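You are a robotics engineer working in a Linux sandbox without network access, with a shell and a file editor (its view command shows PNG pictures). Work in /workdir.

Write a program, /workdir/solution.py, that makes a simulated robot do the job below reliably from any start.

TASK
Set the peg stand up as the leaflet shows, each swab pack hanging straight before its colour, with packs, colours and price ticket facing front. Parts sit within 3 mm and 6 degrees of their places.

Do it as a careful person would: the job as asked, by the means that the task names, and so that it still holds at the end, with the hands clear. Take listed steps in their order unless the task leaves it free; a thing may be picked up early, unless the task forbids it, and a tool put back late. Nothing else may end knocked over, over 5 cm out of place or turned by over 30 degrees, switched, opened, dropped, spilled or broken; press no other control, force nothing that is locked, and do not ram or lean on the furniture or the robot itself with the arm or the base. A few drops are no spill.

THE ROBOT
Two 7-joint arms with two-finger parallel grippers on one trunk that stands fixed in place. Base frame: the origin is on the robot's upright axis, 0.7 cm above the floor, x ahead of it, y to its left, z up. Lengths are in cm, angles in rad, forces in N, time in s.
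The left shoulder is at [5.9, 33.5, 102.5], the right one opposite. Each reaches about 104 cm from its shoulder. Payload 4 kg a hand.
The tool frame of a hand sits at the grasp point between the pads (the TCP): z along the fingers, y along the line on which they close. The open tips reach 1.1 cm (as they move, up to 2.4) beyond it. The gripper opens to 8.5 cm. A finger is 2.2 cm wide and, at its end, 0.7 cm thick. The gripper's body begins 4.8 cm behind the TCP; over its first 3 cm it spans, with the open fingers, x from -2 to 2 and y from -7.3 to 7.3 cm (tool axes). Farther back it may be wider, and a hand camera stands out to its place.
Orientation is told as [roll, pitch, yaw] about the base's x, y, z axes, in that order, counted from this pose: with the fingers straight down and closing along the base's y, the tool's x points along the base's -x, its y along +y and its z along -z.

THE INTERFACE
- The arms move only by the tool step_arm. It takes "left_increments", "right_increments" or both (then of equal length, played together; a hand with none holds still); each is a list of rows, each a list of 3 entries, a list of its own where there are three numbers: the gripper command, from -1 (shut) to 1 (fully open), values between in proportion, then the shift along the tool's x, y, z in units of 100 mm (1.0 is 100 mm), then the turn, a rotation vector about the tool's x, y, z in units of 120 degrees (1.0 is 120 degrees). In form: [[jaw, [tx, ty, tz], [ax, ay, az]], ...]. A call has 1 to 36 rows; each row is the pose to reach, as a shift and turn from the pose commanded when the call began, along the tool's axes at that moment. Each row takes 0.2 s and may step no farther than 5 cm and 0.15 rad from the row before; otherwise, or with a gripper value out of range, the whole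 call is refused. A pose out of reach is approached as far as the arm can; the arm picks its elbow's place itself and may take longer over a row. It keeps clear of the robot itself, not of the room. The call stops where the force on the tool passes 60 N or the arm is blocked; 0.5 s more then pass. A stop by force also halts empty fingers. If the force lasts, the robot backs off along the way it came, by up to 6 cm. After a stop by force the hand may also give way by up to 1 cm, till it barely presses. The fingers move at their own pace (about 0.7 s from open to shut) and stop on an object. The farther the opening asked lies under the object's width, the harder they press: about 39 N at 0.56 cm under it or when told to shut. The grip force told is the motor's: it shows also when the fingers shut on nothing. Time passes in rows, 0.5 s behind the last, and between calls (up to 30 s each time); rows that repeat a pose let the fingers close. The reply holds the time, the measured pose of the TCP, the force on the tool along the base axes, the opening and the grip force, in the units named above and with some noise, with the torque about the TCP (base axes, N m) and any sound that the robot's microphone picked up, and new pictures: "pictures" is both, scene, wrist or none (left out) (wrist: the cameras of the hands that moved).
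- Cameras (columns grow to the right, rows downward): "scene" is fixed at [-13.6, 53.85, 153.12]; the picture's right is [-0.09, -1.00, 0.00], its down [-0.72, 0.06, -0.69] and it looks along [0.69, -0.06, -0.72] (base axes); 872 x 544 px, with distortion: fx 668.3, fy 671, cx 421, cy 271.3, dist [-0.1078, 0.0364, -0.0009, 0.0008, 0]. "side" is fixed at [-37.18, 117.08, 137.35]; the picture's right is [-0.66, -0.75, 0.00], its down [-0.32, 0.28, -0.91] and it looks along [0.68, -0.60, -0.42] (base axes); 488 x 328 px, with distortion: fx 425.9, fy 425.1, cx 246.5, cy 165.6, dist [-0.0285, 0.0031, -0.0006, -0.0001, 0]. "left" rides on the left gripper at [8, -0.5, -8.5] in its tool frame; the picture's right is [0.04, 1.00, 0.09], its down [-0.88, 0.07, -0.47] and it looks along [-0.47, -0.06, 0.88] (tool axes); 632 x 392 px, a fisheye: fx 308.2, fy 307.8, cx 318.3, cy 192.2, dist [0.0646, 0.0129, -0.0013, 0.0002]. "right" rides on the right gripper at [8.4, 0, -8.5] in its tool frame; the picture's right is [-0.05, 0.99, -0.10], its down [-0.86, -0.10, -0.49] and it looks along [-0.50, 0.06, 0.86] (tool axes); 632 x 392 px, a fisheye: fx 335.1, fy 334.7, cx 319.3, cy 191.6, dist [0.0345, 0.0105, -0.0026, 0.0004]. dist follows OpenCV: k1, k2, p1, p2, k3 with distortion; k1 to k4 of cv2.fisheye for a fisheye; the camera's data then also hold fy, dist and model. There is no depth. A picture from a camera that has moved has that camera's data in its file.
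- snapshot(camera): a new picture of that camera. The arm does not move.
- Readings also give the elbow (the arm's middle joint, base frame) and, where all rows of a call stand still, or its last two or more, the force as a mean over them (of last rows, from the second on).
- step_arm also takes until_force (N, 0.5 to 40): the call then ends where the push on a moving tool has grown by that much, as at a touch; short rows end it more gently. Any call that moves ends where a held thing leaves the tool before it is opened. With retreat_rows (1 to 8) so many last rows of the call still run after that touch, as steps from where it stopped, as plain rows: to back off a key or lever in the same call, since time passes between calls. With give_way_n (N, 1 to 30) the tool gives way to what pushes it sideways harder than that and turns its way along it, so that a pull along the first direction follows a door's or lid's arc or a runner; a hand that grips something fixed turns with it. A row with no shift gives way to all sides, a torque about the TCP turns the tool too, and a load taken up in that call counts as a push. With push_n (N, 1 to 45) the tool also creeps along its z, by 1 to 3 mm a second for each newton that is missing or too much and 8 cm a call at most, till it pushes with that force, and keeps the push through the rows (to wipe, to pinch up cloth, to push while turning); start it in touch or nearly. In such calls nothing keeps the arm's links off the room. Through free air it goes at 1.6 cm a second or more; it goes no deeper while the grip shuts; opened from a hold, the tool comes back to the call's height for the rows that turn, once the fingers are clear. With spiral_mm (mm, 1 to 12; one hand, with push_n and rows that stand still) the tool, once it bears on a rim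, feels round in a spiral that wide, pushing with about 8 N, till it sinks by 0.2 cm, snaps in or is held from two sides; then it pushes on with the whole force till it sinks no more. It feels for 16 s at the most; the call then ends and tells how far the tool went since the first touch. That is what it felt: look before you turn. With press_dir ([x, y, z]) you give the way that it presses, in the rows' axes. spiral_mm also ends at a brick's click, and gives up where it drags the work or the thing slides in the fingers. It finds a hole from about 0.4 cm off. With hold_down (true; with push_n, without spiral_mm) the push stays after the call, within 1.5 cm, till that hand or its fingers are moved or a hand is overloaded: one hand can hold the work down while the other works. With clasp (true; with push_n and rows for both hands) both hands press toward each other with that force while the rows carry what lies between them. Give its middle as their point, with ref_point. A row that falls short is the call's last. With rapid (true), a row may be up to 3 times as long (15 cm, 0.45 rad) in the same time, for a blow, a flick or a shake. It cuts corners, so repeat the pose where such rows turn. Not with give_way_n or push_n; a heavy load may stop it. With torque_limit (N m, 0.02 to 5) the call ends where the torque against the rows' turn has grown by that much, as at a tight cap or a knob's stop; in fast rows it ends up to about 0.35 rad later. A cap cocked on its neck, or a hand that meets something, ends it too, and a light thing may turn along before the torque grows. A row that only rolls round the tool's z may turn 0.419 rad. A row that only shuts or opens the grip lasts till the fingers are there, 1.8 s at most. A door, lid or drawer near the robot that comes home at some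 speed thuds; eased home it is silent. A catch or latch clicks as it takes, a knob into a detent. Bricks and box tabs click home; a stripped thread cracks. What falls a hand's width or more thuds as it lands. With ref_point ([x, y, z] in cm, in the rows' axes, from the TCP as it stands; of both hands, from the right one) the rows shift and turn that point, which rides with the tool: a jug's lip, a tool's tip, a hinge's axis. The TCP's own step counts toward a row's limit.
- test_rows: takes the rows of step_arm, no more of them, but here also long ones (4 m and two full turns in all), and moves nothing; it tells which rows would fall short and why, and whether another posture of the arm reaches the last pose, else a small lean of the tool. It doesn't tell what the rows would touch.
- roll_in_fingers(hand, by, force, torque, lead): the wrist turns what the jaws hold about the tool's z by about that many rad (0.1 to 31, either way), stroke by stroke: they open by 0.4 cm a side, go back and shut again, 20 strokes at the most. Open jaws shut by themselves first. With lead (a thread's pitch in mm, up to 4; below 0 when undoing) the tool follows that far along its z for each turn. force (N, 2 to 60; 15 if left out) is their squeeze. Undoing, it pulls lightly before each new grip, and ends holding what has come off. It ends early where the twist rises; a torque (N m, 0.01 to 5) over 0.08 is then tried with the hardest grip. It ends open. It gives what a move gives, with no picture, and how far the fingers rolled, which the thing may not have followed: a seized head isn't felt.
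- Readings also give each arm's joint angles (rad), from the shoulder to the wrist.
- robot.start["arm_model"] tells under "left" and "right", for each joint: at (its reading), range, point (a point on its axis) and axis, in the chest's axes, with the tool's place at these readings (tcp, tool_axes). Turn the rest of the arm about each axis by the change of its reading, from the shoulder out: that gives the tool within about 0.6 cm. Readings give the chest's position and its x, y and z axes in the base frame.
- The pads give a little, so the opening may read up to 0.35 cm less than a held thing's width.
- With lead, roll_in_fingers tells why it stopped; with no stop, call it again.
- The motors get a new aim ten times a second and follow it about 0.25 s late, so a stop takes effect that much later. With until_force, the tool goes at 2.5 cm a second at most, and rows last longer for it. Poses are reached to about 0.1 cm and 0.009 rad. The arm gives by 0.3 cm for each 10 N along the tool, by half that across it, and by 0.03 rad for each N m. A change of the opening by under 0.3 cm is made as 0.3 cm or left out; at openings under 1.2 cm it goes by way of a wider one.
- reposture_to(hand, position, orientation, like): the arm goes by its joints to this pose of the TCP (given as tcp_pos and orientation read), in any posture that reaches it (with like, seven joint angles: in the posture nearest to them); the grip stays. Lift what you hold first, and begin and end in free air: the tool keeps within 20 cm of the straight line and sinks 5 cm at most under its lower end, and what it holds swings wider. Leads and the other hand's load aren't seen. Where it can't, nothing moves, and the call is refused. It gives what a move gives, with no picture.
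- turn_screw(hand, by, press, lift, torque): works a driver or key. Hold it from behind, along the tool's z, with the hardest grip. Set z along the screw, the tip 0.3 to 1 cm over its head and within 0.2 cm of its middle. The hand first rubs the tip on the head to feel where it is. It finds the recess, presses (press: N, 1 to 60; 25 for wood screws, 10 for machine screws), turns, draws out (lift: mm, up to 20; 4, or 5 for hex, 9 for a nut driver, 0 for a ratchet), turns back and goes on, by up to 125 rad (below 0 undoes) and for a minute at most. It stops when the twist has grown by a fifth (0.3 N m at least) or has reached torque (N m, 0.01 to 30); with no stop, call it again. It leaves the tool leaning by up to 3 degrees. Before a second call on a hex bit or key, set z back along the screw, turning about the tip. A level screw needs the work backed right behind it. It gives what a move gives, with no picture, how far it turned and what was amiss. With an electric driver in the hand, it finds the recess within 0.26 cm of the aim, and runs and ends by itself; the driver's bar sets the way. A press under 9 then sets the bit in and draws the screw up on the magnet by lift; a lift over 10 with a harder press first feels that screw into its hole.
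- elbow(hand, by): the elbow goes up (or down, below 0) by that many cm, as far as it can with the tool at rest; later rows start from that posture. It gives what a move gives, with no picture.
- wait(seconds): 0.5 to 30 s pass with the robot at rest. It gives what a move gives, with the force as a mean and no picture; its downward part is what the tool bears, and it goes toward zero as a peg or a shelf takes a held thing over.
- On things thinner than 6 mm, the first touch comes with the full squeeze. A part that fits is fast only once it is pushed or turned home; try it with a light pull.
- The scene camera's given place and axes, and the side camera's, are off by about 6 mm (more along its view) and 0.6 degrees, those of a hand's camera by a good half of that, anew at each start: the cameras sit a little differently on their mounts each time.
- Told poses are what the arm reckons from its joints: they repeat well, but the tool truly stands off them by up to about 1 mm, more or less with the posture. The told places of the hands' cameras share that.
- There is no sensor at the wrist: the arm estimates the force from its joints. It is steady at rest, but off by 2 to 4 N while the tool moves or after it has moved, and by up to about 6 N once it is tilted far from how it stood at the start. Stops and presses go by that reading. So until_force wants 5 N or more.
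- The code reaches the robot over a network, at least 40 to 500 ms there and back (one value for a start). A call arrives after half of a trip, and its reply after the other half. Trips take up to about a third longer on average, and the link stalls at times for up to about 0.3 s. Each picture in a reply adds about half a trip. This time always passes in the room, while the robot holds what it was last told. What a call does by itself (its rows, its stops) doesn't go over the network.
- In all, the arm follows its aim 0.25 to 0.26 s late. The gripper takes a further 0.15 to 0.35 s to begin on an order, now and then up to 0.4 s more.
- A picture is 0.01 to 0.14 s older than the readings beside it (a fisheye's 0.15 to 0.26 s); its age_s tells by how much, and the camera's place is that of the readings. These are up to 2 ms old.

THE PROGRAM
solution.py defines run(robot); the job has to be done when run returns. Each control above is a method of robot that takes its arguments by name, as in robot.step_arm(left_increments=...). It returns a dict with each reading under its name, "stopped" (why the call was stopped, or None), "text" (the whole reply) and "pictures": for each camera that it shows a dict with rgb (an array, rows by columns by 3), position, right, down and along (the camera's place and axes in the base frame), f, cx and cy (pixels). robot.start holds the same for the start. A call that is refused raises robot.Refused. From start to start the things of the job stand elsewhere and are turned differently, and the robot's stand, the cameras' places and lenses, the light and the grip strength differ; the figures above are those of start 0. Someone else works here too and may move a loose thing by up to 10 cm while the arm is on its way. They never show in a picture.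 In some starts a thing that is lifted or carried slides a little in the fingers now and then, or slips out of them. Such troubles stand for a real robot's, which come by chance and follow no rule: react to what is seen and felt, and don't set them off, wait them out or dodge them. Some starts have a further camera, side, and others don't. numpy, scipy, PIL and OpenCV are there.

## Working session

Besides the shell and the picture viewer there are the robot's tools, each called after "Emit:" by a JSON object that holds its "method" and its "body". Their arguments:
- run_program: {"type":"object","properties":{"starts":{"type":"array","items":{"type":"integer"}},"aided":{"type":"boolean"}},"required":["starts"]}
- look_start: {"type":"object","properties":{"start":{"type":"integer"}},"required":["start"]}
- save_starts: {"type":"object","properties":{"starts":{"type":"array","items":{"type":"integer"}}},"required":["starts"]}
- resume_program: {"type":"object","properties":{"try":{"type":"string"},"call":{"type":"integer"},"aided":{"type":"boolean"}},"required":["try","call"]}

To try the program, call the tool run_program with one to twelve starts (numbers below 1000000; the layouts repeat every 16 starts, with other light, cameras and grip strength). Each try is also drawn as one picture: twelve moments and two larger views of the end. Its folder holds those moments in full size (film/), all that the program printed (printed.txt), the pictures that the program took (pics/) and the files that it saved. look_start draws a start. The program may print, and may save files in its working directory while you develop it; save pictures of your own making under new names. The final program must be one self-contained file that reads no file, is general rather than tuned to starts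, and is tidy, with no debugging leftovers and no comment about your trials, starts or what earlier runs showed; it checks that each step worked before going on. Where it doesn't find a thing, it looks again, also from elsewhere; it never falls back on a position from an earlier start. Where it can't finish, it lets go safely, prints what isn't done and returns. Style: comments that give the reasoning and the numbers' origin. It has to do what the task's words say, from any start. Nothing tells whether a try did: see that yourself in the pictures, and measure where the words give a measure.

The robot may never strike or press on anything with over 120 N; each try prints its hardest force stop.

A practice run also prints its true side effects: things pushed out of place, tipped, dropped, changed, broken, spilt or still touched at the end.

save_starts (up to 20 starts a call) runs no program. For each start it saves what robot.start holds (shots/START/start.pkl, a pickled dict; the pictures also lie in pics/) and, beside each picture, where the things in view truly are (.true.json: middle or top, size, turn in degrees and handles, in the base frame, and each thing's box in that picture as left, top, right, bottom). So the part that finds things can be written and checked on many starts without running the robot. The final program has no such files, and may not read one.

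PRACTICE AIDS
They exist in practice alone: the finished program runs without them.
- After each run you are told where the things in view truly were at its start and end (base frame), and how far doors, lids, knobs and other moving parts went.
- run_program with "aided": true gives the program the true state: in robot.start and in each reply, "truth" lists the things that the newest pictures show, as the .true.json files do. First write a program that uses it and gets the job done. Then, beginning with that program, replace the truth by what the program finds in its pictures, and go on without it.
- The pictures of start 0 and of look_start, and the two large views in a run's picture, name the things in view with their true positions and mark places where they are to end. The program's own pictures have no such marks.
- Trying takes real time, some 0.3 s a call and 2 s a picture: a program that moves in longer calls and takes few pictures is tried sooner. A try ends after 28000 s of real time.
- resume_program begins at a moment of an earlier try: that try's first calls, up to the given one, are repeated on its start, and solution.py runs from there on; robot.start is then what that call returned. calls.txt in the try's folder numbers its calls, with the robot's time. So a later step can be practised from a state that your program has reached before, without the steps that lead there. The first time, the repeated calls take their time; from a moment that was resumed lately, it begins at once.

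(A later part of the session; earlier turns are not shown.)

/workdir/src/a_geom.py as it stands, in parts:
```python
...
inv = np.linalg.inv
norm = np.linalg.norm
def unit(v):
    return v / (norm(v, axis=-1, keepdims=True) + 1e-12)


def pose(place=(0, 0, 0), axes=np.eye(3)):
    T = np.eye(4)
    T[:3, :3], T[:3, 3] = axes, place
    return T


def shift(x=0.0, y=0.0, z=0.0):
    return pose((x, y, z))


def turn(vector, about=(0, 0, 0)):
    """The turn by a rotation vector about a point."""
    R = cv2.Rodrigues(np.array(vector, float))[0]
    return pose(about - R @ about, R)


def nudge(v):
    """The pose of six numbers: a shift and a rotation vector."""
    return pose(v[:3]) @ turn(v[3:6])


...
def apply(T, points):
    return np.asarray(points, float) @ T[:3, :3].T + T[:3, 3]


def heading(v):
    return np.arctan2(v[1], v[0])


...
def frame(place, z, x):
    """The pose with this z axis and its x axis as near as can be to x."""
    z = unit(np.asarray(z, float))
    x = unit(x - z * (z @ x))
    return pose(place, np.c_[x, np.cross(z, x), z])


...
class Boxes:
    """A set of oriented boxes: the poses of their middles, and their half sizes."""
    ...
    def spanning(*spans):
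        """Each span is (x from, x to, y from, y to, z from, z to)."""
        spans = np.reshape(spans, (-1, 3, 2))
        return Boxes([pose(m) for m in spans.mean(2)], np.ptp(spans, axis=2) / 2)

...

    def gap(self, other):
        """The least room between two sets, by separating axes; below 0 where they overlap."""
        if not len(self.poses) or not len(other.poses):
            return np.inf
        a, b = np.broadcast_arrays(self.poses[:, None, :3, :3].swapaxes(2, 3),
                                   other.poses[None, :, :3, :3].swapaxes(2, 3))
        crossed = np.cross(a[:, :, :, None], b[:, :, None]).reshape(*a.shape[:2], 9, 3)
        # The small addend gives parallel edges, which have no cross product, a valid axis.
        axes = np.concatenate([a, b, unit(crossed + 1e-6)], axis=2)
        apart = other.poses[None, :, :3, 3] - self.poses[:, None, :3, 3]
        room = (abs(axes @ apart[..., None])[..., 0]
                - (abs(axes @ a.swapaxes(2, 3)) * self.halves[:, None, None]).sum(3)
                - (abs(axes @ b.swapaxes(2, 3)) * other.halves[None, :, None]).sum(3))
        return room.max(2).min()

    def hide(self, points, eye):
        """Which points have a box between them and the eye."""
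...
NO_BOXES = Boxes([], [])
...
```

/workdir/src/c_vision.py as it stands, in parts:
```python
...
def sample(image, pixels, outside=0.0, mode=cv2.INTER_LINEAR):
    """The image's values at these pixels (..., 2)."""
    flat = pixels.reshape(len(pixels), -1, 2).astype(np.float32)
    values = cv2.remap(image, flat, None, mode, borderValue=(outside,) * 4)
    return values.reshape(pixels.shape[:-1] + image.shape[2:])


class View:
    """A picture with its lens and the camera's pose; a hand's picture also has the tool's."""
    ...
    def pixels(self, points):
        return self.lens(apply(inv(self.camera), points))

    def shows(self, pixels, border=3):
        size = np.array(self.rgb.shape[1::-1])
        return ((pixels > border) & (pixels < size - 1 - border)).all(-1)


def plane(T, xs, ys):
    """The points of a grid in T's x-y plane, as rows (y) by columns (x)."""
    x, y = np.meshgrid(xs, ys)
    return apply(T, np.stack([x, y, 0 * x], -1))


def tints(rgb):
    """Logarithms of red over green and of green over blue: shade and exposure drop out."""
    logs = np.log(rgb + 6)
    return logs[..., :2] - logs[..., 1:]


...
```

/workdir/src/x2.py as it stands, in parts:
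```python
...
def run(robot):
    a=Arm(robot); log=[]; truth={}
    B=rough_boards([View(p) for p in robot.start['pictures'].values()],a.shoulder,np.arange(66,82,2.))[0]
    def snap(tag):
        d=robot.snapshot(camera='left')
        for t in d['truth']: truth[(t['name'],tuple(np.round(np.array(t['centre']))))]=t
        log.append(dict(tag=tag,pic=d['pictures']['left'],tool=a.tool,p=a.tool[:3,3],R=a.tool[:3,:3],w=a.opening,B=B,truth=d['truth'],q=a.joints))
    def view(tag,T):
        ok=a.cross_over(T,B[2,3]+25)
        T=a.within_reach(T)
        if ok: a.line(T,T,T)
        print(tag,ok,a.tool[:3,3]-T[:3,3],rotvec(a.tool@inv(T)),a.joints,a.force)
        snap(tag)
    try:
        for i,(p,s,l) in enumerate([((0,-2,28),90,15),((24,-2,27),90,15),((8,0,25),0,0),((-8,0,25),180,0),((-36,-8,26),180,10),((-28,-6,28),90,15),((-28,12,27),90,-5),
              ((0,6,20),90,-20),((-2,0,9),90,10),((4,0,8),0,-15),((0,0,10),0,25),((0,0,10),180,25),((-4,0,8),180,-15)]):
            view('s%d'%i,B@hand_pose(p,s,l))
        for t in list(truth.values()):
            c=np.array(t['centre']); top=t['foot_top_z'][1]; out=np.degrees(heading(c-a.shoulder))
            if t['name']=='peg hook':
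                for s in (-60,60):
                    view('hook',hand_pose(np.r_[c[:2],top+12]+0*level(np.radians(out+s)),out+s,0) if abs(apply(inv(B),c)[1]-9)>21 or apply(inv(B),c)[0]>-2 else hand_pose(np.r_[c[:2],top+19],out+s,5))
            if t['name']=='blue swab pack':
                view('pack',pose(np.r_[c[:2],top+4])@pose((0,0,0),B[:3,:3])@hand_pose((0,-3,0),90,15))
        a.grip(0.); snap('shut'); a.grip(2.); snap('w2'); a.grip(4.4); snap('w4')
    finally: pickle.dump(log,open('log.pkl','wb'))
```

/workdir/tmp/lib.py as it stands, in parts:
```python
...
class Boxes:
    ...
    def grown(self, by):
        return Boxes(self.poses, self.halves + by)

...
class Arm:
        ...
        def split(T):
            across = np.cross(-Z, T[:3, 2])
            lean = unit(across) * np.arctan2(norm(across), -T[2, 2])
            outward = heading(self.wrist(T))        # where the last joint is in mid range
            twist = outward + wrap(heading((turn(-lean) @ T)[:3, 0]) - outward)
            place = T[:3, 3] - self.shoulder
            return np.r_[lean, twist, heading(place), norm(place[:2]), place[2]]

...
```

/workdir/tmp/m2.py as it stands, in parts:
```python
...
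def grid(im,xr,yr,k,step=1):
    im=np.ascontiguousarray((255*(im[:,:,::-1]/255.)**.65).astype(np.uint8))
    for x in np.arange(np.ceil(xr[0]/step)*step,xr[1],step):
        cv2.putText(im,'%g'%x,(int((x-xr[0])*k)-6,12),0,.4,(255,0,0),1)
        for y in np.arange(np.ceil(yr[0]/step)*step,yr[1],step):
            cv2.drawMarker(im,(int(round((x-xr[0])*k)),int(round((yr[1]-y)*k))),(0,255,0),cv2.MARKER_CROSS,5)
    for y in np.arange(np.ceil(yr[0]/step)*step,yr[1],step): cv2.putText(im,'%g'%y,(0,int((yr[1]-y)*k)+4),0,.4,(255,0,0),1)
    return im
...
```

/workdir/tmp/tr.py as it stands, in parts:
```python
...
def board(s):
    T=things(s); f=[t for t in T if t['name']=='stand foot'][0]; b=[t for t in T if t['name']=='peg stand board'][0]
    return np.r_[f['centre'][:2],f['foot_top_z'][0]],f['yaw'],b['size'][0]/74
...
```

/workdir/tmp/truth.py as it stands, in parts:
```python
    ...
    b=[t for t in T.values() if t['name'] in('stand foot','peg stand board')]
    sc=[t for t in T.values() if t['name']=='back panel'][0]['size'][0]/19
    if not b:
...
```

View /workdir/tmp/a.jpg

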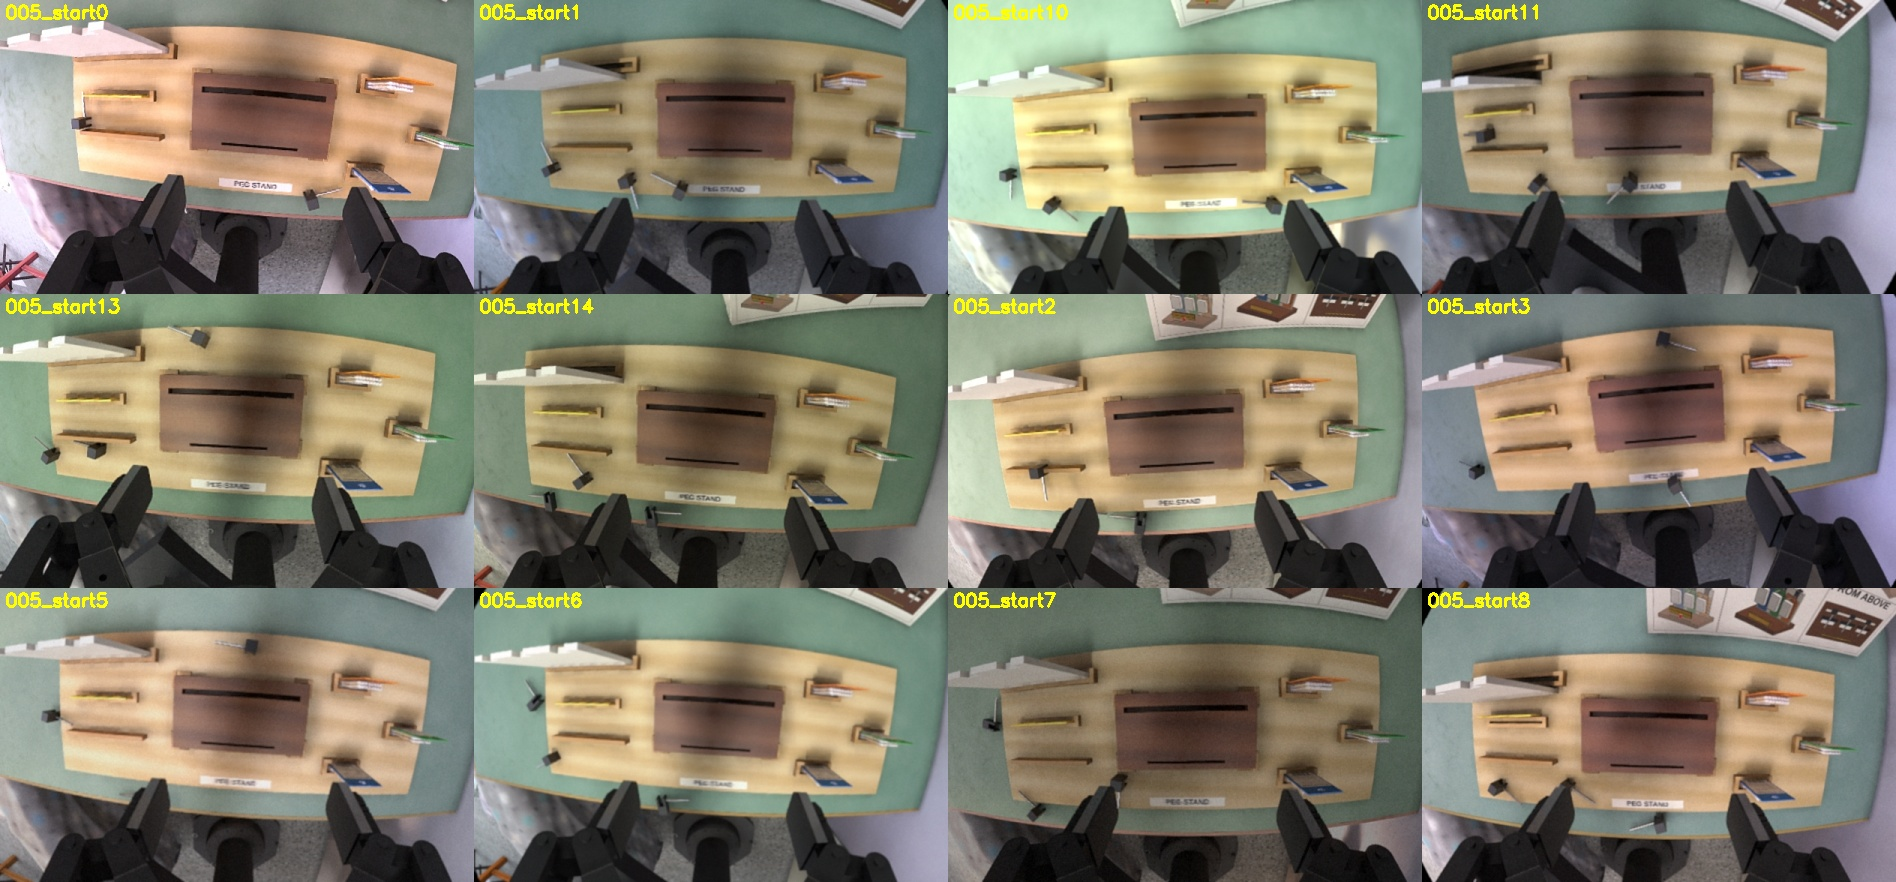

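View /workdir/tmp/b.jpg

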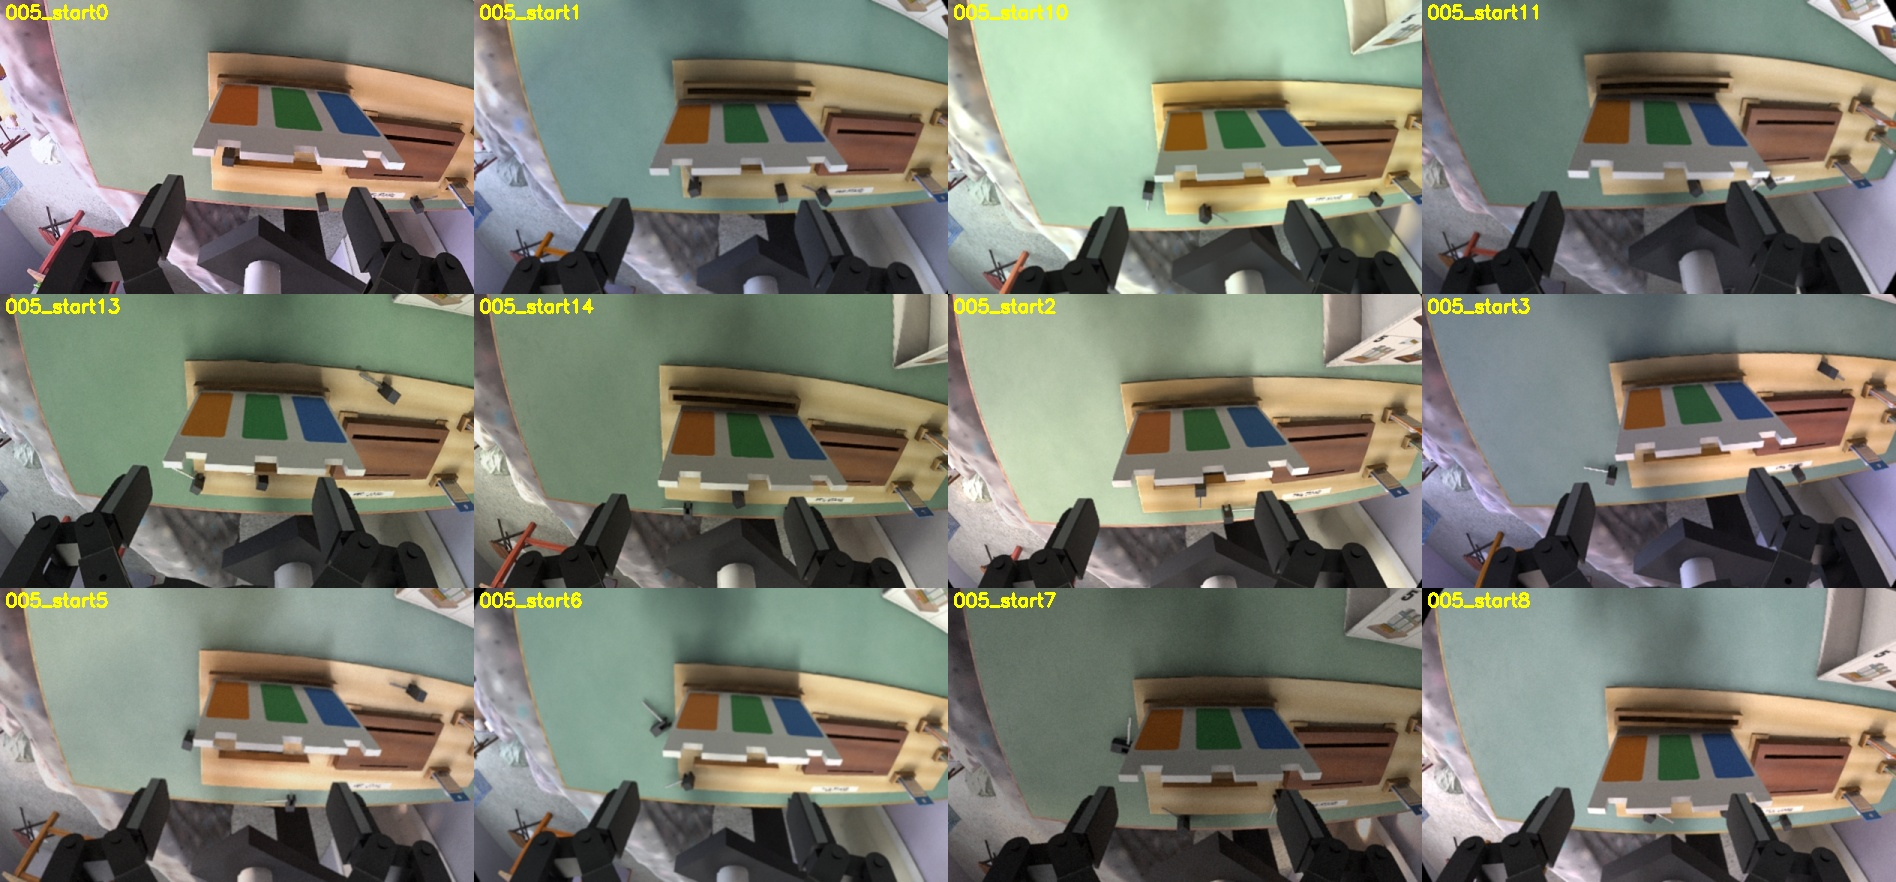

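```bash
cd /workdir && cat src/a_geom.py src/c_vision.py src/d_arm.py > tmp/lib.py && cat > tmp/t2.py <<'E'
import sys; sys.path.insert(0,'/workdir/tmp')
from lib import *; from tr import *; import pickle
for s in (0,1,3,7,10):
    L=pickle.load(open(f'runs/005_start{s}/log.pkl','rb'))
    f=[t for t in L[0]['truth'] if t['name']=='stand foot'][0]
    B=pose(np.r_[f['centre'][:2],f['foot_top_z'][0]])@turn(np.radians(f['yaw'])*Z)
    print(s)
    for e in L[:13]:
        v=View(e['pic'])
        def col(P):
            px=v.pixels(P.reshape(-1,3)); px=px[v.shows(px)&(px[:,1]<230)]
            return np.median(sample(v.rgb,px),0) if len(px)>5 else np.ones(3)*np.nan
        w=col(np.r_[plane(B,np.r_[-15:-13:.5,13:15:.5],np.arange(-4,4.))]); ft=col(plane(B@shift(z=2.5),np.arange(-9,9),np.arange(-3,2)))
        print('  ',e['tag'],w.round(),tints(w).round(2),ft.round(),tints(ft).round(2),v.rgb.mean((0,1)).round())
E
python tmp/t2.py
```

```text
0
   s0 [223. 172. 129.] [0.25 0.27] [128.  88.  78.] [0.35 0.12] [148. 130. 119.]
   s1 [199. 155. 129.] [0.24 0.18] [146. 102.  91.] [0.34 0.1 ] [130. 115. 111.]
   s2 [173. 133. 103.] [0.25 0.24] [123.  83.  74.] [0.37 0.11] [120. 105. 100.]
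   s3 [182. 137. 100.] [0.27 0.3 ] [146.  94.  77.] [0.42 0.18] [135. 118. 111.]
   s4 [nan nan nan] [nan nan] [nan nan nan] [nan nan] [132. 120. 114.]
   s5 [170. 120.  92.] [0.33 0.25] [136.  83.  65.] [0.46 0.23] [143. 126. 119.]
   s6 [132.  91.  86.] [0.36 0.05] [141.  92.  74.] [0.41 0.21] [131. 121. 118.]
   s7 [188. 144. 108.] [0.26 0.27] [133.  89.  76.] [0.38 0.14] [127. 106.  99.]
   s8 [232. 179. 137.] [0.25 0.26] [94. 61. 52.] [0.4  0.15] [150. 117.  97.]
   s9 [nan nan nan] [nan nan] [108.  78.  75.] [0.3  0.04] [127. 108. 101.]
   s10 [178. 137. 106.] [0.25 0.24] [138.  97.  86.] [0.33 0.11] [119.  99.  88.]
   s11 [251. 195. 149.] [0.24 0.26] [179. 126. 110.] [0.33 0.13] [146. 122. 110.]
   s12 [nan nan nan] [nan nan] [113.  69.  55.] [0.46 0.21] [127. 102.  92.]
1
   s0 [163. 144. 104.] [0.12 0.31] [85. 60. 52.] [0.32 0.13] [105. 106.  96.]
   s1 [173. 153. 115.] [0.12 0.27] [131.  95.  83.] [0.31 0.13] [108. 110. 104.]
   s2 [181. 160. 122.] [0.12 0.26] [108.  78.  69.] [0.31 0.11] [117. 115. 107.]
   s3 [173. 152. 110.] [0.12 0.31] [98. 67. 57.] [0.36 0.15] [114. 114. 104.]
   s4 [nan nan nan] [nan nan] [nan nan nan] [nan nan] [107. 115. 111.]
   s5 [171. 149. 109.] [0.13 0.3 ] [124.  80.  64.] [0.41 0.21] [119. 121. 115.]
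   s6 [111.  74.  83.] [ 0.38 -0.1 ] [121.  81.  64.] [0.39 0.21] [110. 116. 112.]
   s7 [176. 156. 116.] [0.12 0.28] [115.  83.  72.] [0.31 0.13] [112. 104.  95.]
   s8 [162. 145. 105.] [0.11 0.3 ] [71. 49. 43.] [0.34 0.12] [109.  95.  77.]
   s9 [nan nan nan] [nan nan] [86. 64. 60.] [0.27 0.06] [114. 108.  96.]
   s10 [179. 160. 121.] [0.11 0.27] [128.  93.  80.] [0.3  0.15] [115. 108.  95.]
   s11 [189. 168. 124.] [0.12 0.29] [145. 108.  95.] [0.28 0.12] [118. 113.  99.]
   s12 [nan nan nan] [nan nan] [82. 55. 46.] [0.38 0.16] [111. 103.  90.]
3
   s0 [213. 171. 132.] [0.22 0.25] [105.  72.  69.] [0.35 0.04] [117. 106. 101.]
   s1 [225. 181. 141.] [0.21 0.24] [150. 101.  96.] [0.38 0.04] [123. 113. 115.]
   s2 [225. 178. 136.] [0.23 0.26] [130.  87.  82.] [0.39 0.05] [122. 109. 106.]
   s3 [188. 151. 113.] [0.21 0.28] [113.  69.  64.] [0.46 0.07] [107.  98.  94.]
   s4 [nan nan nan] [nan nan] [nan nan nan] [nan nan] [102.  97.  97.]
   s5 [215. 172. 130.] [0.22 0.27] [135.  82.  72.] [0.47 0.13] [114. 104. 102.]
   s6 [154. 127. 128.] [ 0.19 -0.01] [147.  93.  81.] [0.44 0.12] [113. 109. 111.]
   s7 [201. 162. 124.] [0.2  0.26] [124.  83.  76.] [0.38 0.07] [112.  96.  92.]
   s8 [235. 187. 145.] [0.22 0.24] [96. 65. 62.] [0.36 0.05] [137. 111.  93.]
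   s9 [nan nan nan] [nan nan] [101.  71.  71.] [0.34 0.  ] [109.  96.  90.]
   s10 [214. 172. 132.] [0.21 0.25] [154. 109. 104.] [0.33 0.05] [123. 106.  97.]
   s11 [236. 188. 143.] [0.22 0.26] [175. 125. 116.] [0.33 0.07] [137. 118. 109.]
   s12 [nan nan nan] [nan nan] [76. 49. 46.] [0.4  0.06] [108.  93.  86.]
7
   s0 [140. 121.  93.] [0.14 0.25] [78. 56. 47.] [0.32 0.15] [95. 90. 77.]
   s1 [132. 114.  90.] [0.14 0.23] [94. 66. 56.] [0.32 0.15] [85. 82. 72.]
   s2 [117. 101.  77.] [0.14 0.25] [81. 58. 50.] [0.31 0.13] [84. 77. 67.]
   s3 [136. 115.  87.] [0.16 0.27] [72. 47. 36.] [0.39 0.23] [93. 86. 74.]
   s4 [nan nan nan] [nan nan] [nan nan nan] [nan nan] [91. 91. 80.]
   s5 [154. 133. 103.] [0.14 0.24] [99. 63. 48.] [0.41 0.24] [104.  99.  87.]
   s6 [130. 111.  82.] [0.15 0.29] [84. 54. 42.] [0.4  0.23] [86. 86. 76.]
   s7 [143. 124.  95.] [0.14 0.26] [87. 61. 51.] [0.33 0.16] [92. 82. 69.]
   s8 [163. 142. 109.] [0.13 0.26] [nan nan nan] [nan nan] [102.  87.  69.]
   s9 [96. 80. 59.] [0.18 0.27] [65. 47. 41.] [0.29 0.12] [83. 73. 60.]
   s10 [140. 122.  95.] [0.13 0.23] [105.  79.  69.] [0.27 0.12] [98. 87. 73.]
   s11 [156. 135. 104.] [0.14 0.25] [99. 73. 63.] [0.29 0.13] [94. 84. 71.]
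   s12 [nan nan nan] [nan nan] [79. 51. 39.] [0.4  0.25] [93. 80. 66.]
10
   s0 [226. 209. 149.] [0.07 0.33] [129.  97.  74.] [0.27 0.25] [158. 164. 133.]
   s1 [192. 180. 132.] [0.06 0.3 ] [134. 101.  75.] [0.27 0.27] [135. 141. 120.]
   s2 [226. 210. 153.] [0.07 0.31] [150. 117.  89.] [0.24 0.25] [149. 150. 124.]
   s3 [194. 172. 113.] [0.11 0.4 ] [138. 100.  68.] [0.31 0.36] [143. 144. 116.]
   s4 [nan nan nan] [nan nan] [nan nan nan] [nan nan] [144. 156. 131.]
   s5 [213. 198. 141.] [0.07 0.33] [147. 104.  68.] [0.33 0.4 ] [165. 171. 141.]
   s6 [142. 142. 119.] [-0.01  0.17] [143. 103.  69.] [0.31 0.38] [152. 164. 138.]
   s7 [194. 177. 121.] [0.09 0.37] [134. 101.  75.] [0.27 0.28] [133. 128. 103.]
   s8 [203. 187. 130.] [0.08 0.35] [89. 65. 47.] [0.29 0.29] [149. 137.  98.]
   s9 [nan nan nan] [nan nan] [110.  84.  66.] [0.25 0.23] [142. 137. 107.]
   s10 [213. 200. 147.] [0.06 0.3 ] [161. 130. 105.] [0.2  0.21] [149. 145. 115.]
   s11 [233. 213. 145.] [0.09 0.37] [164. 133. 105.] [0.21 0.22] [145. 142. 111.]
   s12 [nan nan nan] [nan nan] [97. 66. 42.] [0.36 0.41] [134. 125.  92.]
```

```bash
cd /workdir && cat > src/b_models.py <<'E'
# ---------------------------------------------------------------- the kit
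# Sizes are measured on the kit at full size; a kit may be some percent smaller throughout.
# A part's frame has its origin amid its underside, its front toward -y and z up. The board's
# frame is that of the foot, which lies between stops amid the board.

FOOT_TOP, BOARD_THICKNESS = 2.6, 0.9
PANEL_Y, TICKET_Y = 3.5, -4.8           # the middles of the two slots
NOTCHES = (-6.6, 0.0, 6.6)
NOTCH_FLOOR, HOOK_SLOT = 17.4, 1.8      # over the panel's and the hook's underside
PEG = np.array([(0, -0.94, 0.9), (0, -5.95, 1.25)])     # root and tip
PEG_RADIUS, PACK_HOLE = 0.25, 9.9
COLOURS = ("blue", "green", "orange")


class Part:
    """A thing made of boxes in one or more paints, with points along its edges."""

    def __init__(self, name, scale, step, peg=False, **spans):
        self.name = name
        self.painted = {paint: Boxes.spanning(*np.multiply(s, scale)) for paint, s in spans.items()}
        self.boxes = sum(self.painted.values(), NO_BOXES)
        edges = [(*edge, 0.0, paint) for paint, boxes in self.painted.items()
                 for edge in boxes.edges(step)]
        self.solid = self.boxes
        if peg:
            root, tip = PEG * scale
            edges += [(p, side * unit(tip - root), (Z, Z), PEG_RADIUS * scale, "steel")
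                      for p in np.linspace(root, tip, 14)[1:-1] for side in (-1, 1)]
            self.painted["steel"] = Boxes(frame((root + tip) / 2, tip - root, X),
                                          [PEG_RADIUS * scale] * 2 + [norm(tip - root) / 2])
            self.solid = self.boxes + self.painted["steel"]
        self.points, self.along, self.faces, self.radius, self.paints = map(np.array, zip(*edges))

    def outline(self, eye):
        """Points on the outlines seen from there, their lines, their ways outward, their paints."""
        sight = eye - self.points
        rounded = self.radius > 0
        outward = np.where(rounded[:, None], unit(np.cross(self.along, sight)), self.faces.sum(1))
        points = self.points + outward * self.radius[:, None]
        seen = rounded | ((self.faces @ sight[..., None] > 0).sum((1, 2)) == 1)
        seen &= ~self.boxes.hide(points + 0.02 * outward, eye)
        return points[seen], self.along[seen], outward[seen], self.paints[seen]


class Kit:
    """The parts at one scale."""

    def __init__(self, scale):
        self.scale = scale
        on_top = (FOOT_TOP, FOOT_TOP + 0.01)
        self.foot = Part("foot", scale, 0.9, brown=[(-11, 11, -6, 6, 0, FOOT_TOP)],
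                         slot=[(-9.54, 9.54, PANEL_Y - 0.44, PANEL_Y + 0.44, *on_top),
                               (-6.04, 6.04, TICKET_Y - 0.19, TICKET_Y + 0.19, *on_top)])
        ends = np.r_[-9.5, np.add.outer(NOTCHES, (-1.05, 1.05)).ravel(), 9.5].reshape(-1, 2)
        self.panel = Part("panel", scale, 0.5, white=[(-9.5, 9.5, -0.4, 0.4, 0, NOTCH_FLOOR)]
                          + [(*x, -0.4, 0.4, NOTCH_FLOOR, 19) for x in ends])
        self.hook = Part("hook", scale, 0.3, peg=True, black=[
            (-1, 1, -0.94, 0.94, HOOK_SLOT, 3.8),
            (-1, 1, -0.94, -0.44, 0, HOOK_SLOT), (-1, 1, 0.44, 0.94, 0, HOOK_SLOT)])
        self.packs = {c: Part(c + " pack", scale, 0.4, **{c: [(-2.8, 2.8, -0.1, 0.1, 0, 11.2)]})
                      for c in COLOURS}
        self.ticket = Part("ticket", scale, 0.4, yellow=[(-6, 6, -0.15, 0.15, 0, 4)])


E
python - <<'E'
import re
s=open('/workdir/src/a_geom.py').read()
s=s.replace('''    def gap(self, other):''','''    def hold(self, points):
        """Which points lie in a box."""
        local = (np.asarray(points) - self.poses[:, None, :3, 3]) @ self.poses[:, :3, :3]
        return (abs(local) <= self.halves[:, None]).all(2).any(0)

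    def edges(self, step):
        """Points on the outer edges of the whole, each with its line and its two faces' normals."""
        for (T, half), i, signs in itertools.product(zip(self.poses, self.halves), range(3),
                                                     itertools.product((-1, 1), repeat=2)):
            faces = np.delete(T[:3, :3].T, i, 0) * np.c_[[*signs]]
            n = int(2 * half[i] / step) + 1
            for t in np.linspace(-half[i], half[i], 2 * n + 1)[1::2]:
                point = T[:3, 3] + np.delete(half, i) @ faces + t * T[:3, i]
                if not self.hold(point + 0.001 * np.array([(1, 1), (1, -1), (-1, 1)]) @ faces).any():
                    yield point, T[:3, i], faces

    def gap(self, other):''')
open('/workdir/src/a_geom.py','w').write(s)
E
cat > src/c_fit.py <<'E'
def trace(part, T, view, reach, others):
    """Look for the part's outline up to reach pixels to either side of where it is expected.

    Gives the outline's points that were found, the normals there, the pixels at which they were
    found, and how many points should have shown.
    """
    eye = view.camera[:3, 3]
    points, along, outward, paints = part.outline(apply(inv(T), eye))
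    pixels, ahead, beside = (view.pixels(apply(T, points + 0.01 * d)) for d in (0, along, outward))
    clear = view.shows(pixels) & ~(others + view.fingers).hide(apply(T, points), eye)
    if not clear.any():
        return points[clear], pixels[clear], pixels[clear], 0
    tangent = unit(ahead - pixels)
    normal = tangent[:, ::-1] * (1, -1)
    normal *= np.sign((normal * (beside - pixels)).sum(1, keepdims=True))
    steps = np.arange(-reach - 2, reach + 2.1, 0.5)
    lines = pixels[:, None] + normal[:, None] * steps[:, None]
    colour = np.sqrt(sum(sample(view.rgb, lines + k * tangent[:, None]) for k in (-1, 0, 1)) / 3)
    like = np.zeros(lines.shape[:2])
    for paint in set(paints):
        like[paints == paint] = sample(view.likeness(paint), lines[paints == paint])
    # An outline is a step in colour (over 2 px) at which the part's paint ends (over 4 px).
    step = norm(colour[:, 6:-2] - colour[:, 2:-6], axis=2) * view.shows(lines[:, 4:-4])
    ends = (like[:, :-8] - like[:, 8:]).clip(0, 0.5)
    peak = (step[:, 1:-1] >= step[:, :-2]) & (step[:, 1:-1] > step[:, 2:])
    merit = (np.minimum(step, 3) * ends * np.exp(-(steps[4:-4] / reach) ** 2))[:, 1:-1] * peak
    rows, best = np.arange(len(points)), merit.argmax(1) + 1
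    before, at, after = (step[rows, best + k] for k in (-1, 0, 1))
    offset = steps[best + 4] + 0.25 * (after - before) / np.maximum(2 * at - before - after, 1e-6)
    found = clear & (merit.max(1) > 0.03)
    return points[found], normal[found], (pixels + normal * offset[:, None])[found], clear.sum()


def fit(part, views, place, doubt, reaches, others=NO_BOXES, mount=None):
    """Fit the numbers x of the pose place(x) to the part's outlines in the views.

    x starts at zero, give or take doubt. With mount(x) the camera's mount is fitted too. Gives x
    and the share of the outline that lies within 1.2 px of an edge in the pictures.
    """
    x, doubt = np.zeros(len(doubt)), np.array(doubt, float)

    def errors(x):
        T, out = place(x), []
        for view, (points, normal, pixels, _) in zip(views, traces):
            if mount:
                view.camera = view.told @ mount(x)
            out.append(((view.pixels(apply(T, points)) - pixels) * normal).sum(1))
        return np.concatenate(out)

    for reach in reaches:
        traces = [trace(part, place(x), view, reach, others) for view in views]
        slopes = np.array([errors(x + d) - errors(x) for d in 1e-5 * np.eye(len(x))]) / 1e-5
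        for spread in np.maximum(reach * np.array([0.5, 0.3, 0.2, 0.15, 0.15]), 0.4):
            error = errors(x)
            weighted = slopes / (spread ** 2 + error ** 2)      # Cauchy's weights drop outliers
            x = x - np.linalg.solve(weighted @ slopes.T + np.diag(doubt ** -2),
                                    weighted @ error + x / doubt ** 2)
        error = errors(x)
    return x, (abs(error) < 1.2).sum() / max(sum(t[3] for t in traces), 10)


E
cat > tmp/t3.py <<'E'
import sys; sys.path.insert(0,'/workdir/tmp')
from lib import *; from tr import *; import pickle,time
def likeness(v,paint):
    return -np.log(v.rgb[...,1 if paint=='brown' else 0]+10)
View.likeness=likeness
cal={}
for s in (0,1,2,3,5,6,7,8,10,11,13,14):
    L=pickle.load(open(f'runs/005_start{s}/log.pkl','rb')); t0=time.time()
    f=[t for t in L[0]['truth'] if t['name']=='stand foot'][0]; bd=[t for t in L[0]['truth'] if t['name']=='peg stand board'][0]
    V=[View(e['pic'],tool=e['tool'],opening=e['w']) for e in L[:13]]
    B=L[0]['B']; kit=Kit(.97)
    pl=lambda x:B@shift(*x[:3])@turn(x[3]*Z)
    x,q=fit(kit.foot,V[:4],pl,[3,3,2,.06],(30,20,12,8)); B=pl(x)
    for name,idx in (('all',[0,1,2,3,8,9,10,11,12]),('far',[0,1,2,3,5]),('near',[8,9,10,11,12])):
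        for v in V: v.camera=v.told
        pl2=lambda x:pl(x)@np.diag([1+x[4]]*3+[1])
        x,q=fit(kit.foot,[V[i] for i in idx],pl2,[1,1,1,.03,.03,.4,.4,.4,.007,.007,.007],(14,9,6,4,3,2),mount=lambda x:nudge(x[5:]))
        T=pl(x); print(s,name,T[:3,3]-np.r_[f['centre'][:2],f['foot_top_z'][0]],round(np.degrees(heading(T[:3,0]))-f['yaw'],2),round(.97*(1+x[4])-bd['size'][0]/74,4),x[5:8],x[8:]*100,round(q,2))
        if name=='all': cal[s]=(T,.97*(1+x[4]),nudge(x[5:]))
    print(time.time()-t0)
pickle.dump(cal,open('tmp/cal.pkl','wb'))
E
cat > mk.sh <<'E'
cd /workdir; cat src/a_geom.py src/b_models.py src/c_vision.py src/c_fit.py src/d_arm.py > tmp/lib.py
E
sh mk.sh; python tmp/t3.py
```

```text
0 all [ 0.085  0.03  -0.039] 0.28 -0.004 [-0.368 -0.186  0.786] [-0.98  -0.037  0.683] 0.87
0 far [ 0.099  0.038 -0.258] 0.31 -0.0033 [-0.264 -0.211  0.959] [-0.85  -0.267  0.569] 0.91
0 near [0.082 0.032 0.001] 0.55 -0.0074 [-0.417 -0.118  0.812] [-0.786  0.18   0.196] 0.88
0.48560619354248047
1 all [ 0.046 -0.071 -0.132] -0.25 -0.0031 [-0.348 -0.264  0.486] [0.753 0.058 0.381] 0.87
1 far [ 0.035 -0.092 -0.041] -0.32 -0.0024 [-0.238 -0.181  0.344] [ 0.84  -0.249  0.383] 0.88
1 near [ 0.06  -0.069 -0.146] -0.16 0.0015 [-0.37  -0.237  0.401] [0.957 0.136 0.237] 0.88
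0.47235918045043945
2 all [-0.157  0.021  0.053] -0.3 -0.0058 [0.186 0.058 0.006] [-0.408 -0.206 -0.161] 0.85
2 far [-0.164  0.07  -0.126] -0.27 -0.0054 [ 0.146 -0.008  0.171] [-0.372 -0.128 -0.3  ] 0.86
2 near [-0.159  0.008  0.045] -0.59 -0.0015 [ 0.304  0.048 -0.088] [-0.384 -0.722  0.204] 0.87
0.44163036346435547
3 all [-0.03  -0.004 -0.004] 0.34 0.001 [-0.02  -0.012 -0.423] [ 0.432  0.096 -0.353] 0.86
3 far [-0.064 -0.012 -0.118] 0.33 -0.0045 [-0.023 -0.111 -0.187] [ 0.27   0.096 -0.423] 0.85
3 near [-0.022 -0.008 -0.009] 0.56 0.0031 [-0.073  0.009 -0.46 ] [ 0.524  0.325 -0.686] 0.87
0.43912744522094727
5 all [ 0.081  0.154 -0.002] 0.36 -0.005 [-0.258 -0.018 -0.235] [0.002 0.293 0.519] 0.86
5 far [ 0.075  0.184 -0.012] 0.34 -0.0054 [-0.289 -0.041 -0.23 ] [-0.037  0.387  0.584] 0.88
5 near [ 0.075  0.14  -0.022] 0.61 0.0025 [-0.294  0.007 -0.393] [0.169 0.354 0.04 ] 0.86
0.4598674774169922
6 all [ 0.056 -0.016  0.045] 0.3 -0.0043 [ 0.177 -0.112 -0.258] [ 0.21  -0.03   0.402] 0.84
6 far [ 0.084 -0.038  0.042] 0.2 -0.0026 [ 0.302 -0.168 -0.354] [ 0.023 -0.359  0.45 ] 0.83
6 near [0.051 0.001 0.141] 0.58 -0.0214 [ 0.106 -0.076  0.037] [ 0.083  0.255 -0.015] 0.86
0.4525754451751709
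7 all [-0.045  0.045 -0.067] 0.55 -0.0054 [-0.047  0.154 -0.522] [-0.147  0.208 -0.225] 0.86
7 far [-0.037  0.073 -0.204] 0.54 -0.006 [ 0.053  0.018 -0.354] [-0.372 -0.034 -0.288] 0.87
7 near [-0.049  0.047 -0.095] 0.41 0.0011 [-0.014  0.139 -0.637] [-0.092  0.016 -0.   ] 0.86
0.465930700302124
8 all [-0.048  0.055 -0.063] -0.6 -0.0031 [-0.18   0.309  0.041] [-0.032  0.217  0.373] 0.83
8 far [-0.104  0.084 -0.147] -0.59 -0.0038 [-0.129  0.266  0.132] [-0.113  0.044  0.27 ] 0.85
8 near [-0.04   0.047 -0.055] -0.44 -0.0049 [-0.21   0.328  0.064] [0.058 0.314 0.087] 0.84
0.4475979804992676
10 all [ 0.04   0.024 -0.024] 0.29 -0.0062 [-0.138 -0.176 -0.126] [-1.095 -0.558  0.936] 0.89
10 far [ 0.027  0.042 -0.078] 0.27 -0.0066 [-0.114 -0.203 -0.043] [-1.115 -0.622  0.89 ] 0.91
10 near [ 0.045  0.024 -0.01 ] 0.54 -0.0099 [-0.15  -0.139 -0.06 ] [-1.027 -0.566  0.468] 0.88
0.45796775817871094
11 all [-0.049 -0.076  0.08 ] -0.51 0.0001 [ 0.309 -0.036  0.401] [0.17  0.316 0.339] 0.82
11 far [-0.085 -0.031 -0.208] -0.42 -0.0042 [ 0.357 -0.167  0.771] [0.161 0.13  0.094] 0.82
11 near [-0.039 -0.111  0.004] -1.32 0.02 [ 0.506 -0.064  0.073] [ 0.223 -0.553  1.57 ] 0.85
0.45149946212768555
13 all [ 0.03   0.002 -0.018] -0.47 -0.0017 [ 0.114  0.1   -0.103] [-1.013  0.638  0.179] 0.86
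13 far [ 0.004  0.045 -0.095] -0.49 -0.0022 [ 0.16   0.157 -0.05 ] [-0.784  0.518  0.203] 0.84
13 near [ 0.047 -0.009  0.017] -0.48 -0.0061 [ 0.133  0.119 -0.05 ] [-1.001  0.517  0.165] 0.88
0.4656071662902832
14 all [ 0.093  0.003 -0.059] 0.11 -0.0054 [-0.293 -0.296  0.017] [-0.577  0.315 -0.564] 0.85
14 far [ 0.114  0.023 -0.15 ] 0.08 -0.0065 [-0.164 -0.256  0.113] [-0.344 -0.014 -0.516] 0.86
14 near [ 0.081 -0.008 -0.129] -0.06 0.0101 [-0.248 -0.361 -0.231] [-0.624  0.092 -0.293] 0.86
0.46870899200439453
```

```bash
cd /workdir && cat > tmp/t4.py <<'E'
import sys; sys.path.insert(0,'/workdir/tmp')
from lib import *; import pickle
cal=pickle.load(open('tmp/cal.pkl','rb')); ims=[]
for s,(B,k,M) in cal.items():
    L=pickle.load(open(f'runs/005_start{s}/log.pkl','rb')); e=L[11]
    v=View(e['pic'],M,e['tool'],e['w']); row=[]
    for y0 in(-5.5,3.5):
        P=plane(e['tool']@pose((1.1,0,0),np.c_[Y,Z,X]),y0+np.arange(200)/100,2-np.arange(240)/100)
        im=sample(v.rgb,v.pixels(P),mode=cv2.INTER_CUBIC); im=np.ascontiguousarray((255*(im.clip(0,255)/255)**.7).astype(np.uint8)[:,:,::-1])
        c=int((np.sign(y0)*4.26-y0)*100); im[:,c]=(0,255,0); im[90]=(0,255,0); row.append(im)
    im=np.hstack(row); cv2.putText(im,str(s),(5,18),0,.6,(0,255,255),2); ims.append(im)
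cv2.imwrite('tmp/a.jpg',np.vstack([np.hstack(ims[i:i+4]) for i in range(0,12,4)]))
E
python tmp/t4.py
```

```text
(no output)
```

View /workdir/tmp/a.jpg

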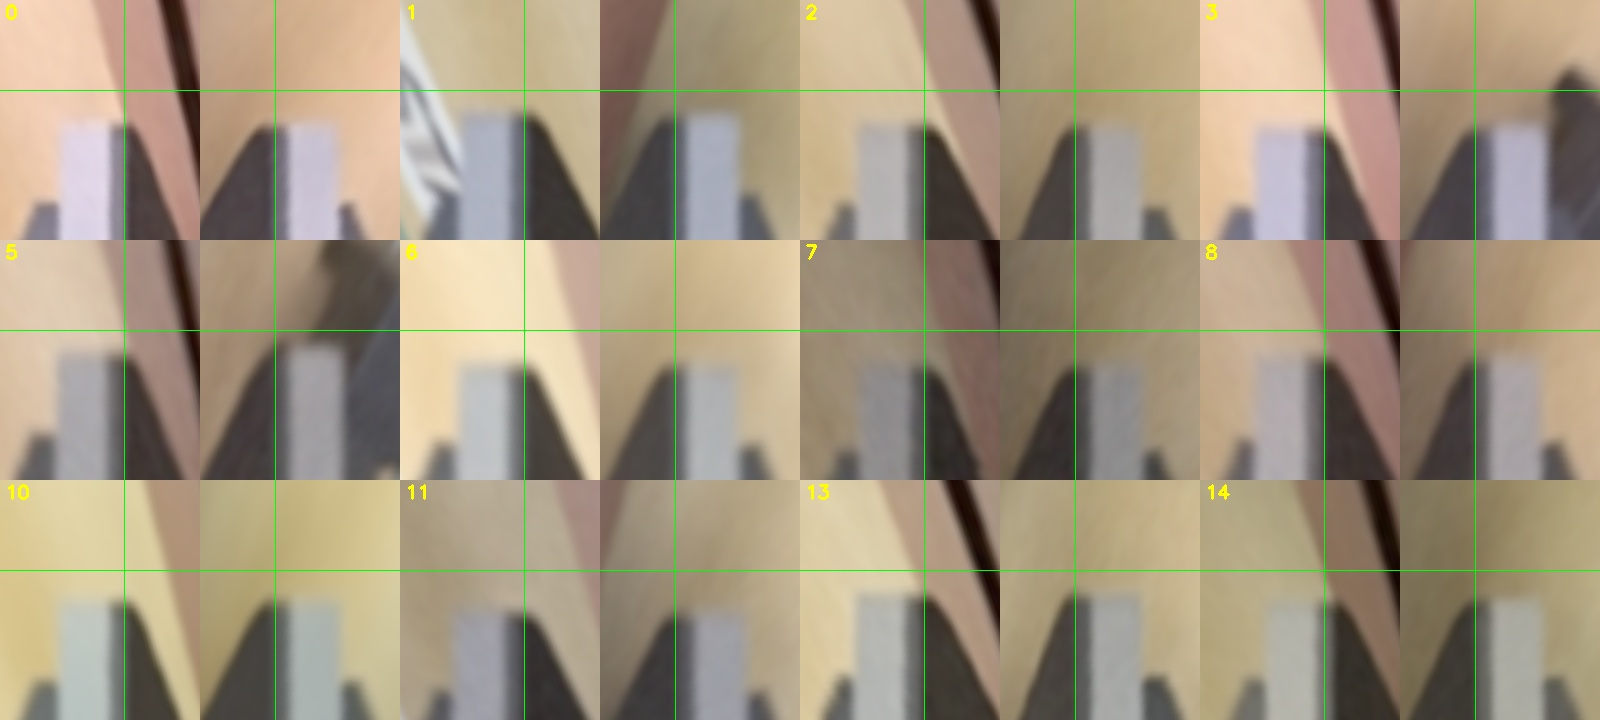

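```bash
cd /workdir && cat > tmp/dv.py <<'E'
import sys; sys.path.insert(0,'/workdir/tmp')
from lib import *; import pickle,time
np.set_printoptions(precision=2,suppress=True,linewidth=200)
cal=pickle.load(open('/workdir/tmp/cal.pkl','rb'))
def load(s):
    L=pickle.load(open(f'/workdir/runs/005_start{s}/log.pkl','rb')); B,k,M=cal[s]; T={}
    for e in L:
        for t in e['truth']:
            if 'foot_top_z' in t: T[(t['name'],tuple(np.round(np.array(t['centre'])/1.5)) if t['name']=='peg hook' else 0)]=t
    return L,B,k,M,list(T.values())
def tpose(t,k):
    T=pose(np.r_[t['centre'][:2],t['foot_top_z'][0]])@turn(np.radians(t['yaw'])*Z)
    if t['name']=='peg hook': T=T@shift(y=2.5*k)
    if 'pack' in t['name']: T=T@shift(y=.7*k)
    return T
E
cat > tmp/t5.py <<'E'
from dv import *
import matplotlib; matplotlib.use('Agg'); import matplotlib.pyplot as plt
D={}
for s in cal:
    L,B,k,M,T=load(s); kit=Kit(k); V=[View(e['pic'],M,e['tool'],e['w']) for e in L]
    pan=[tpose(t,k) for t in T if t['name']=='back panel'][0]; occ=kit.panel.boxes.at(pan).grown(.3)
    def col(v,P,o=True):
        P=P.reshape(-1,3); px=v.pixels(P); ok=v.shows(px)&~((occ if o else NO_BOXES)+v.fingers.grown(.3)).hide(P,v.camera[:3,3])
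        return sample(v.rgb,px[ok]) if ok.sum() else np.zeros((0,3))
    lab=np.concatenate([col(v,plane(B,np.arange(-5,5,.2)*k,np.arange(-12.8,-11.4,.2)*k)) for v in V[:4]]); lab=lab[lab[:,2]>np.quantile(lab[:,2],.6)]; lab=np.median(lab,0); gain=lab[1]/lab
    W=plane(B,np.r_[-14.5:-13:.5,13:15:.5],np.arange(-4,4.))
    wood=np.median(np.concatenate([col(v,W) for v in V[:4]]),0); print(s,lab,tints(lab),tints(wood),tints(wood*gain))
    def add(n,P,o=True):
        for v in V:
            c=col(v,P,o)
            if len(c): c=c[np.random.choice(len(c),3)]*gain; D.setdefault(n,[]).append(np.c_[tints(c),np.log((c.mean(1)+6)/(wood*gain).mean())])
    add('wood',W); add('foot',plane(B@shift(z=2.6*k),np.arange(-9,9),np.arange(-3,2))); add('table',plane(B@shift(z=-.9),np.arange(-60,-45),np.arange(-10,20)))
    for t in T:
        if t.get('tilt',99)>3: continue
        P=tpose(t,k); up=P@turn(np.pi/2*X)
        if t['name']=='peg hook': add('black',plane(up,np.r_[-.3,.3],np.r_[1,2,3.])); add('steel',apply(P,np.linspace(*PEG*k,5)[2:4]))
        if t['name']=='price ticket': add('yellow',plane(up,np.r_[-4:4],np.r_[2.5,3.]))
        if t['name']=='back panel': add('white',plane(up,np.r_[-8:8],np.r_[16,16.5]*k),False)
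        if 'pack' in t['name']: add(t['name'].split()[0],plane(up,np.r_[-1.5,1.5],np.r_[9.7,10.2]*k))
f,a=plt.subplots(1,3,figsize=(21,8))
C=dict(wood='tan',foot='brown',table='c',black='k',steel='m',yellow='y',white='0.6',blue='b',green='g',orange='r')
for n,d in D.items():
    d=np.concatenate(d)
    for ax,(i,j) in zip(a,((0,1),(0,2),(1,2))): ax.scatter(d[:,i],d[:,j],s=3,c=C[n],label=n); ax.grid(True)
a[0].legend(); plt.tight_layout(); plt.savefig('tmp/a.png',dpi=90)
E
python tmp/t5.py
```

```text
Traceback (most recent call last):
  File "/workdir/tmp/t5.py", line 2, in <module>
    import matplotlib; matplotlib.use('Agg'); import matplotlib.pyplot as plt
    ^^^^^^^^^^^^^^^^^
ModuleNotFoundError: No module named 'matplotlib'
```

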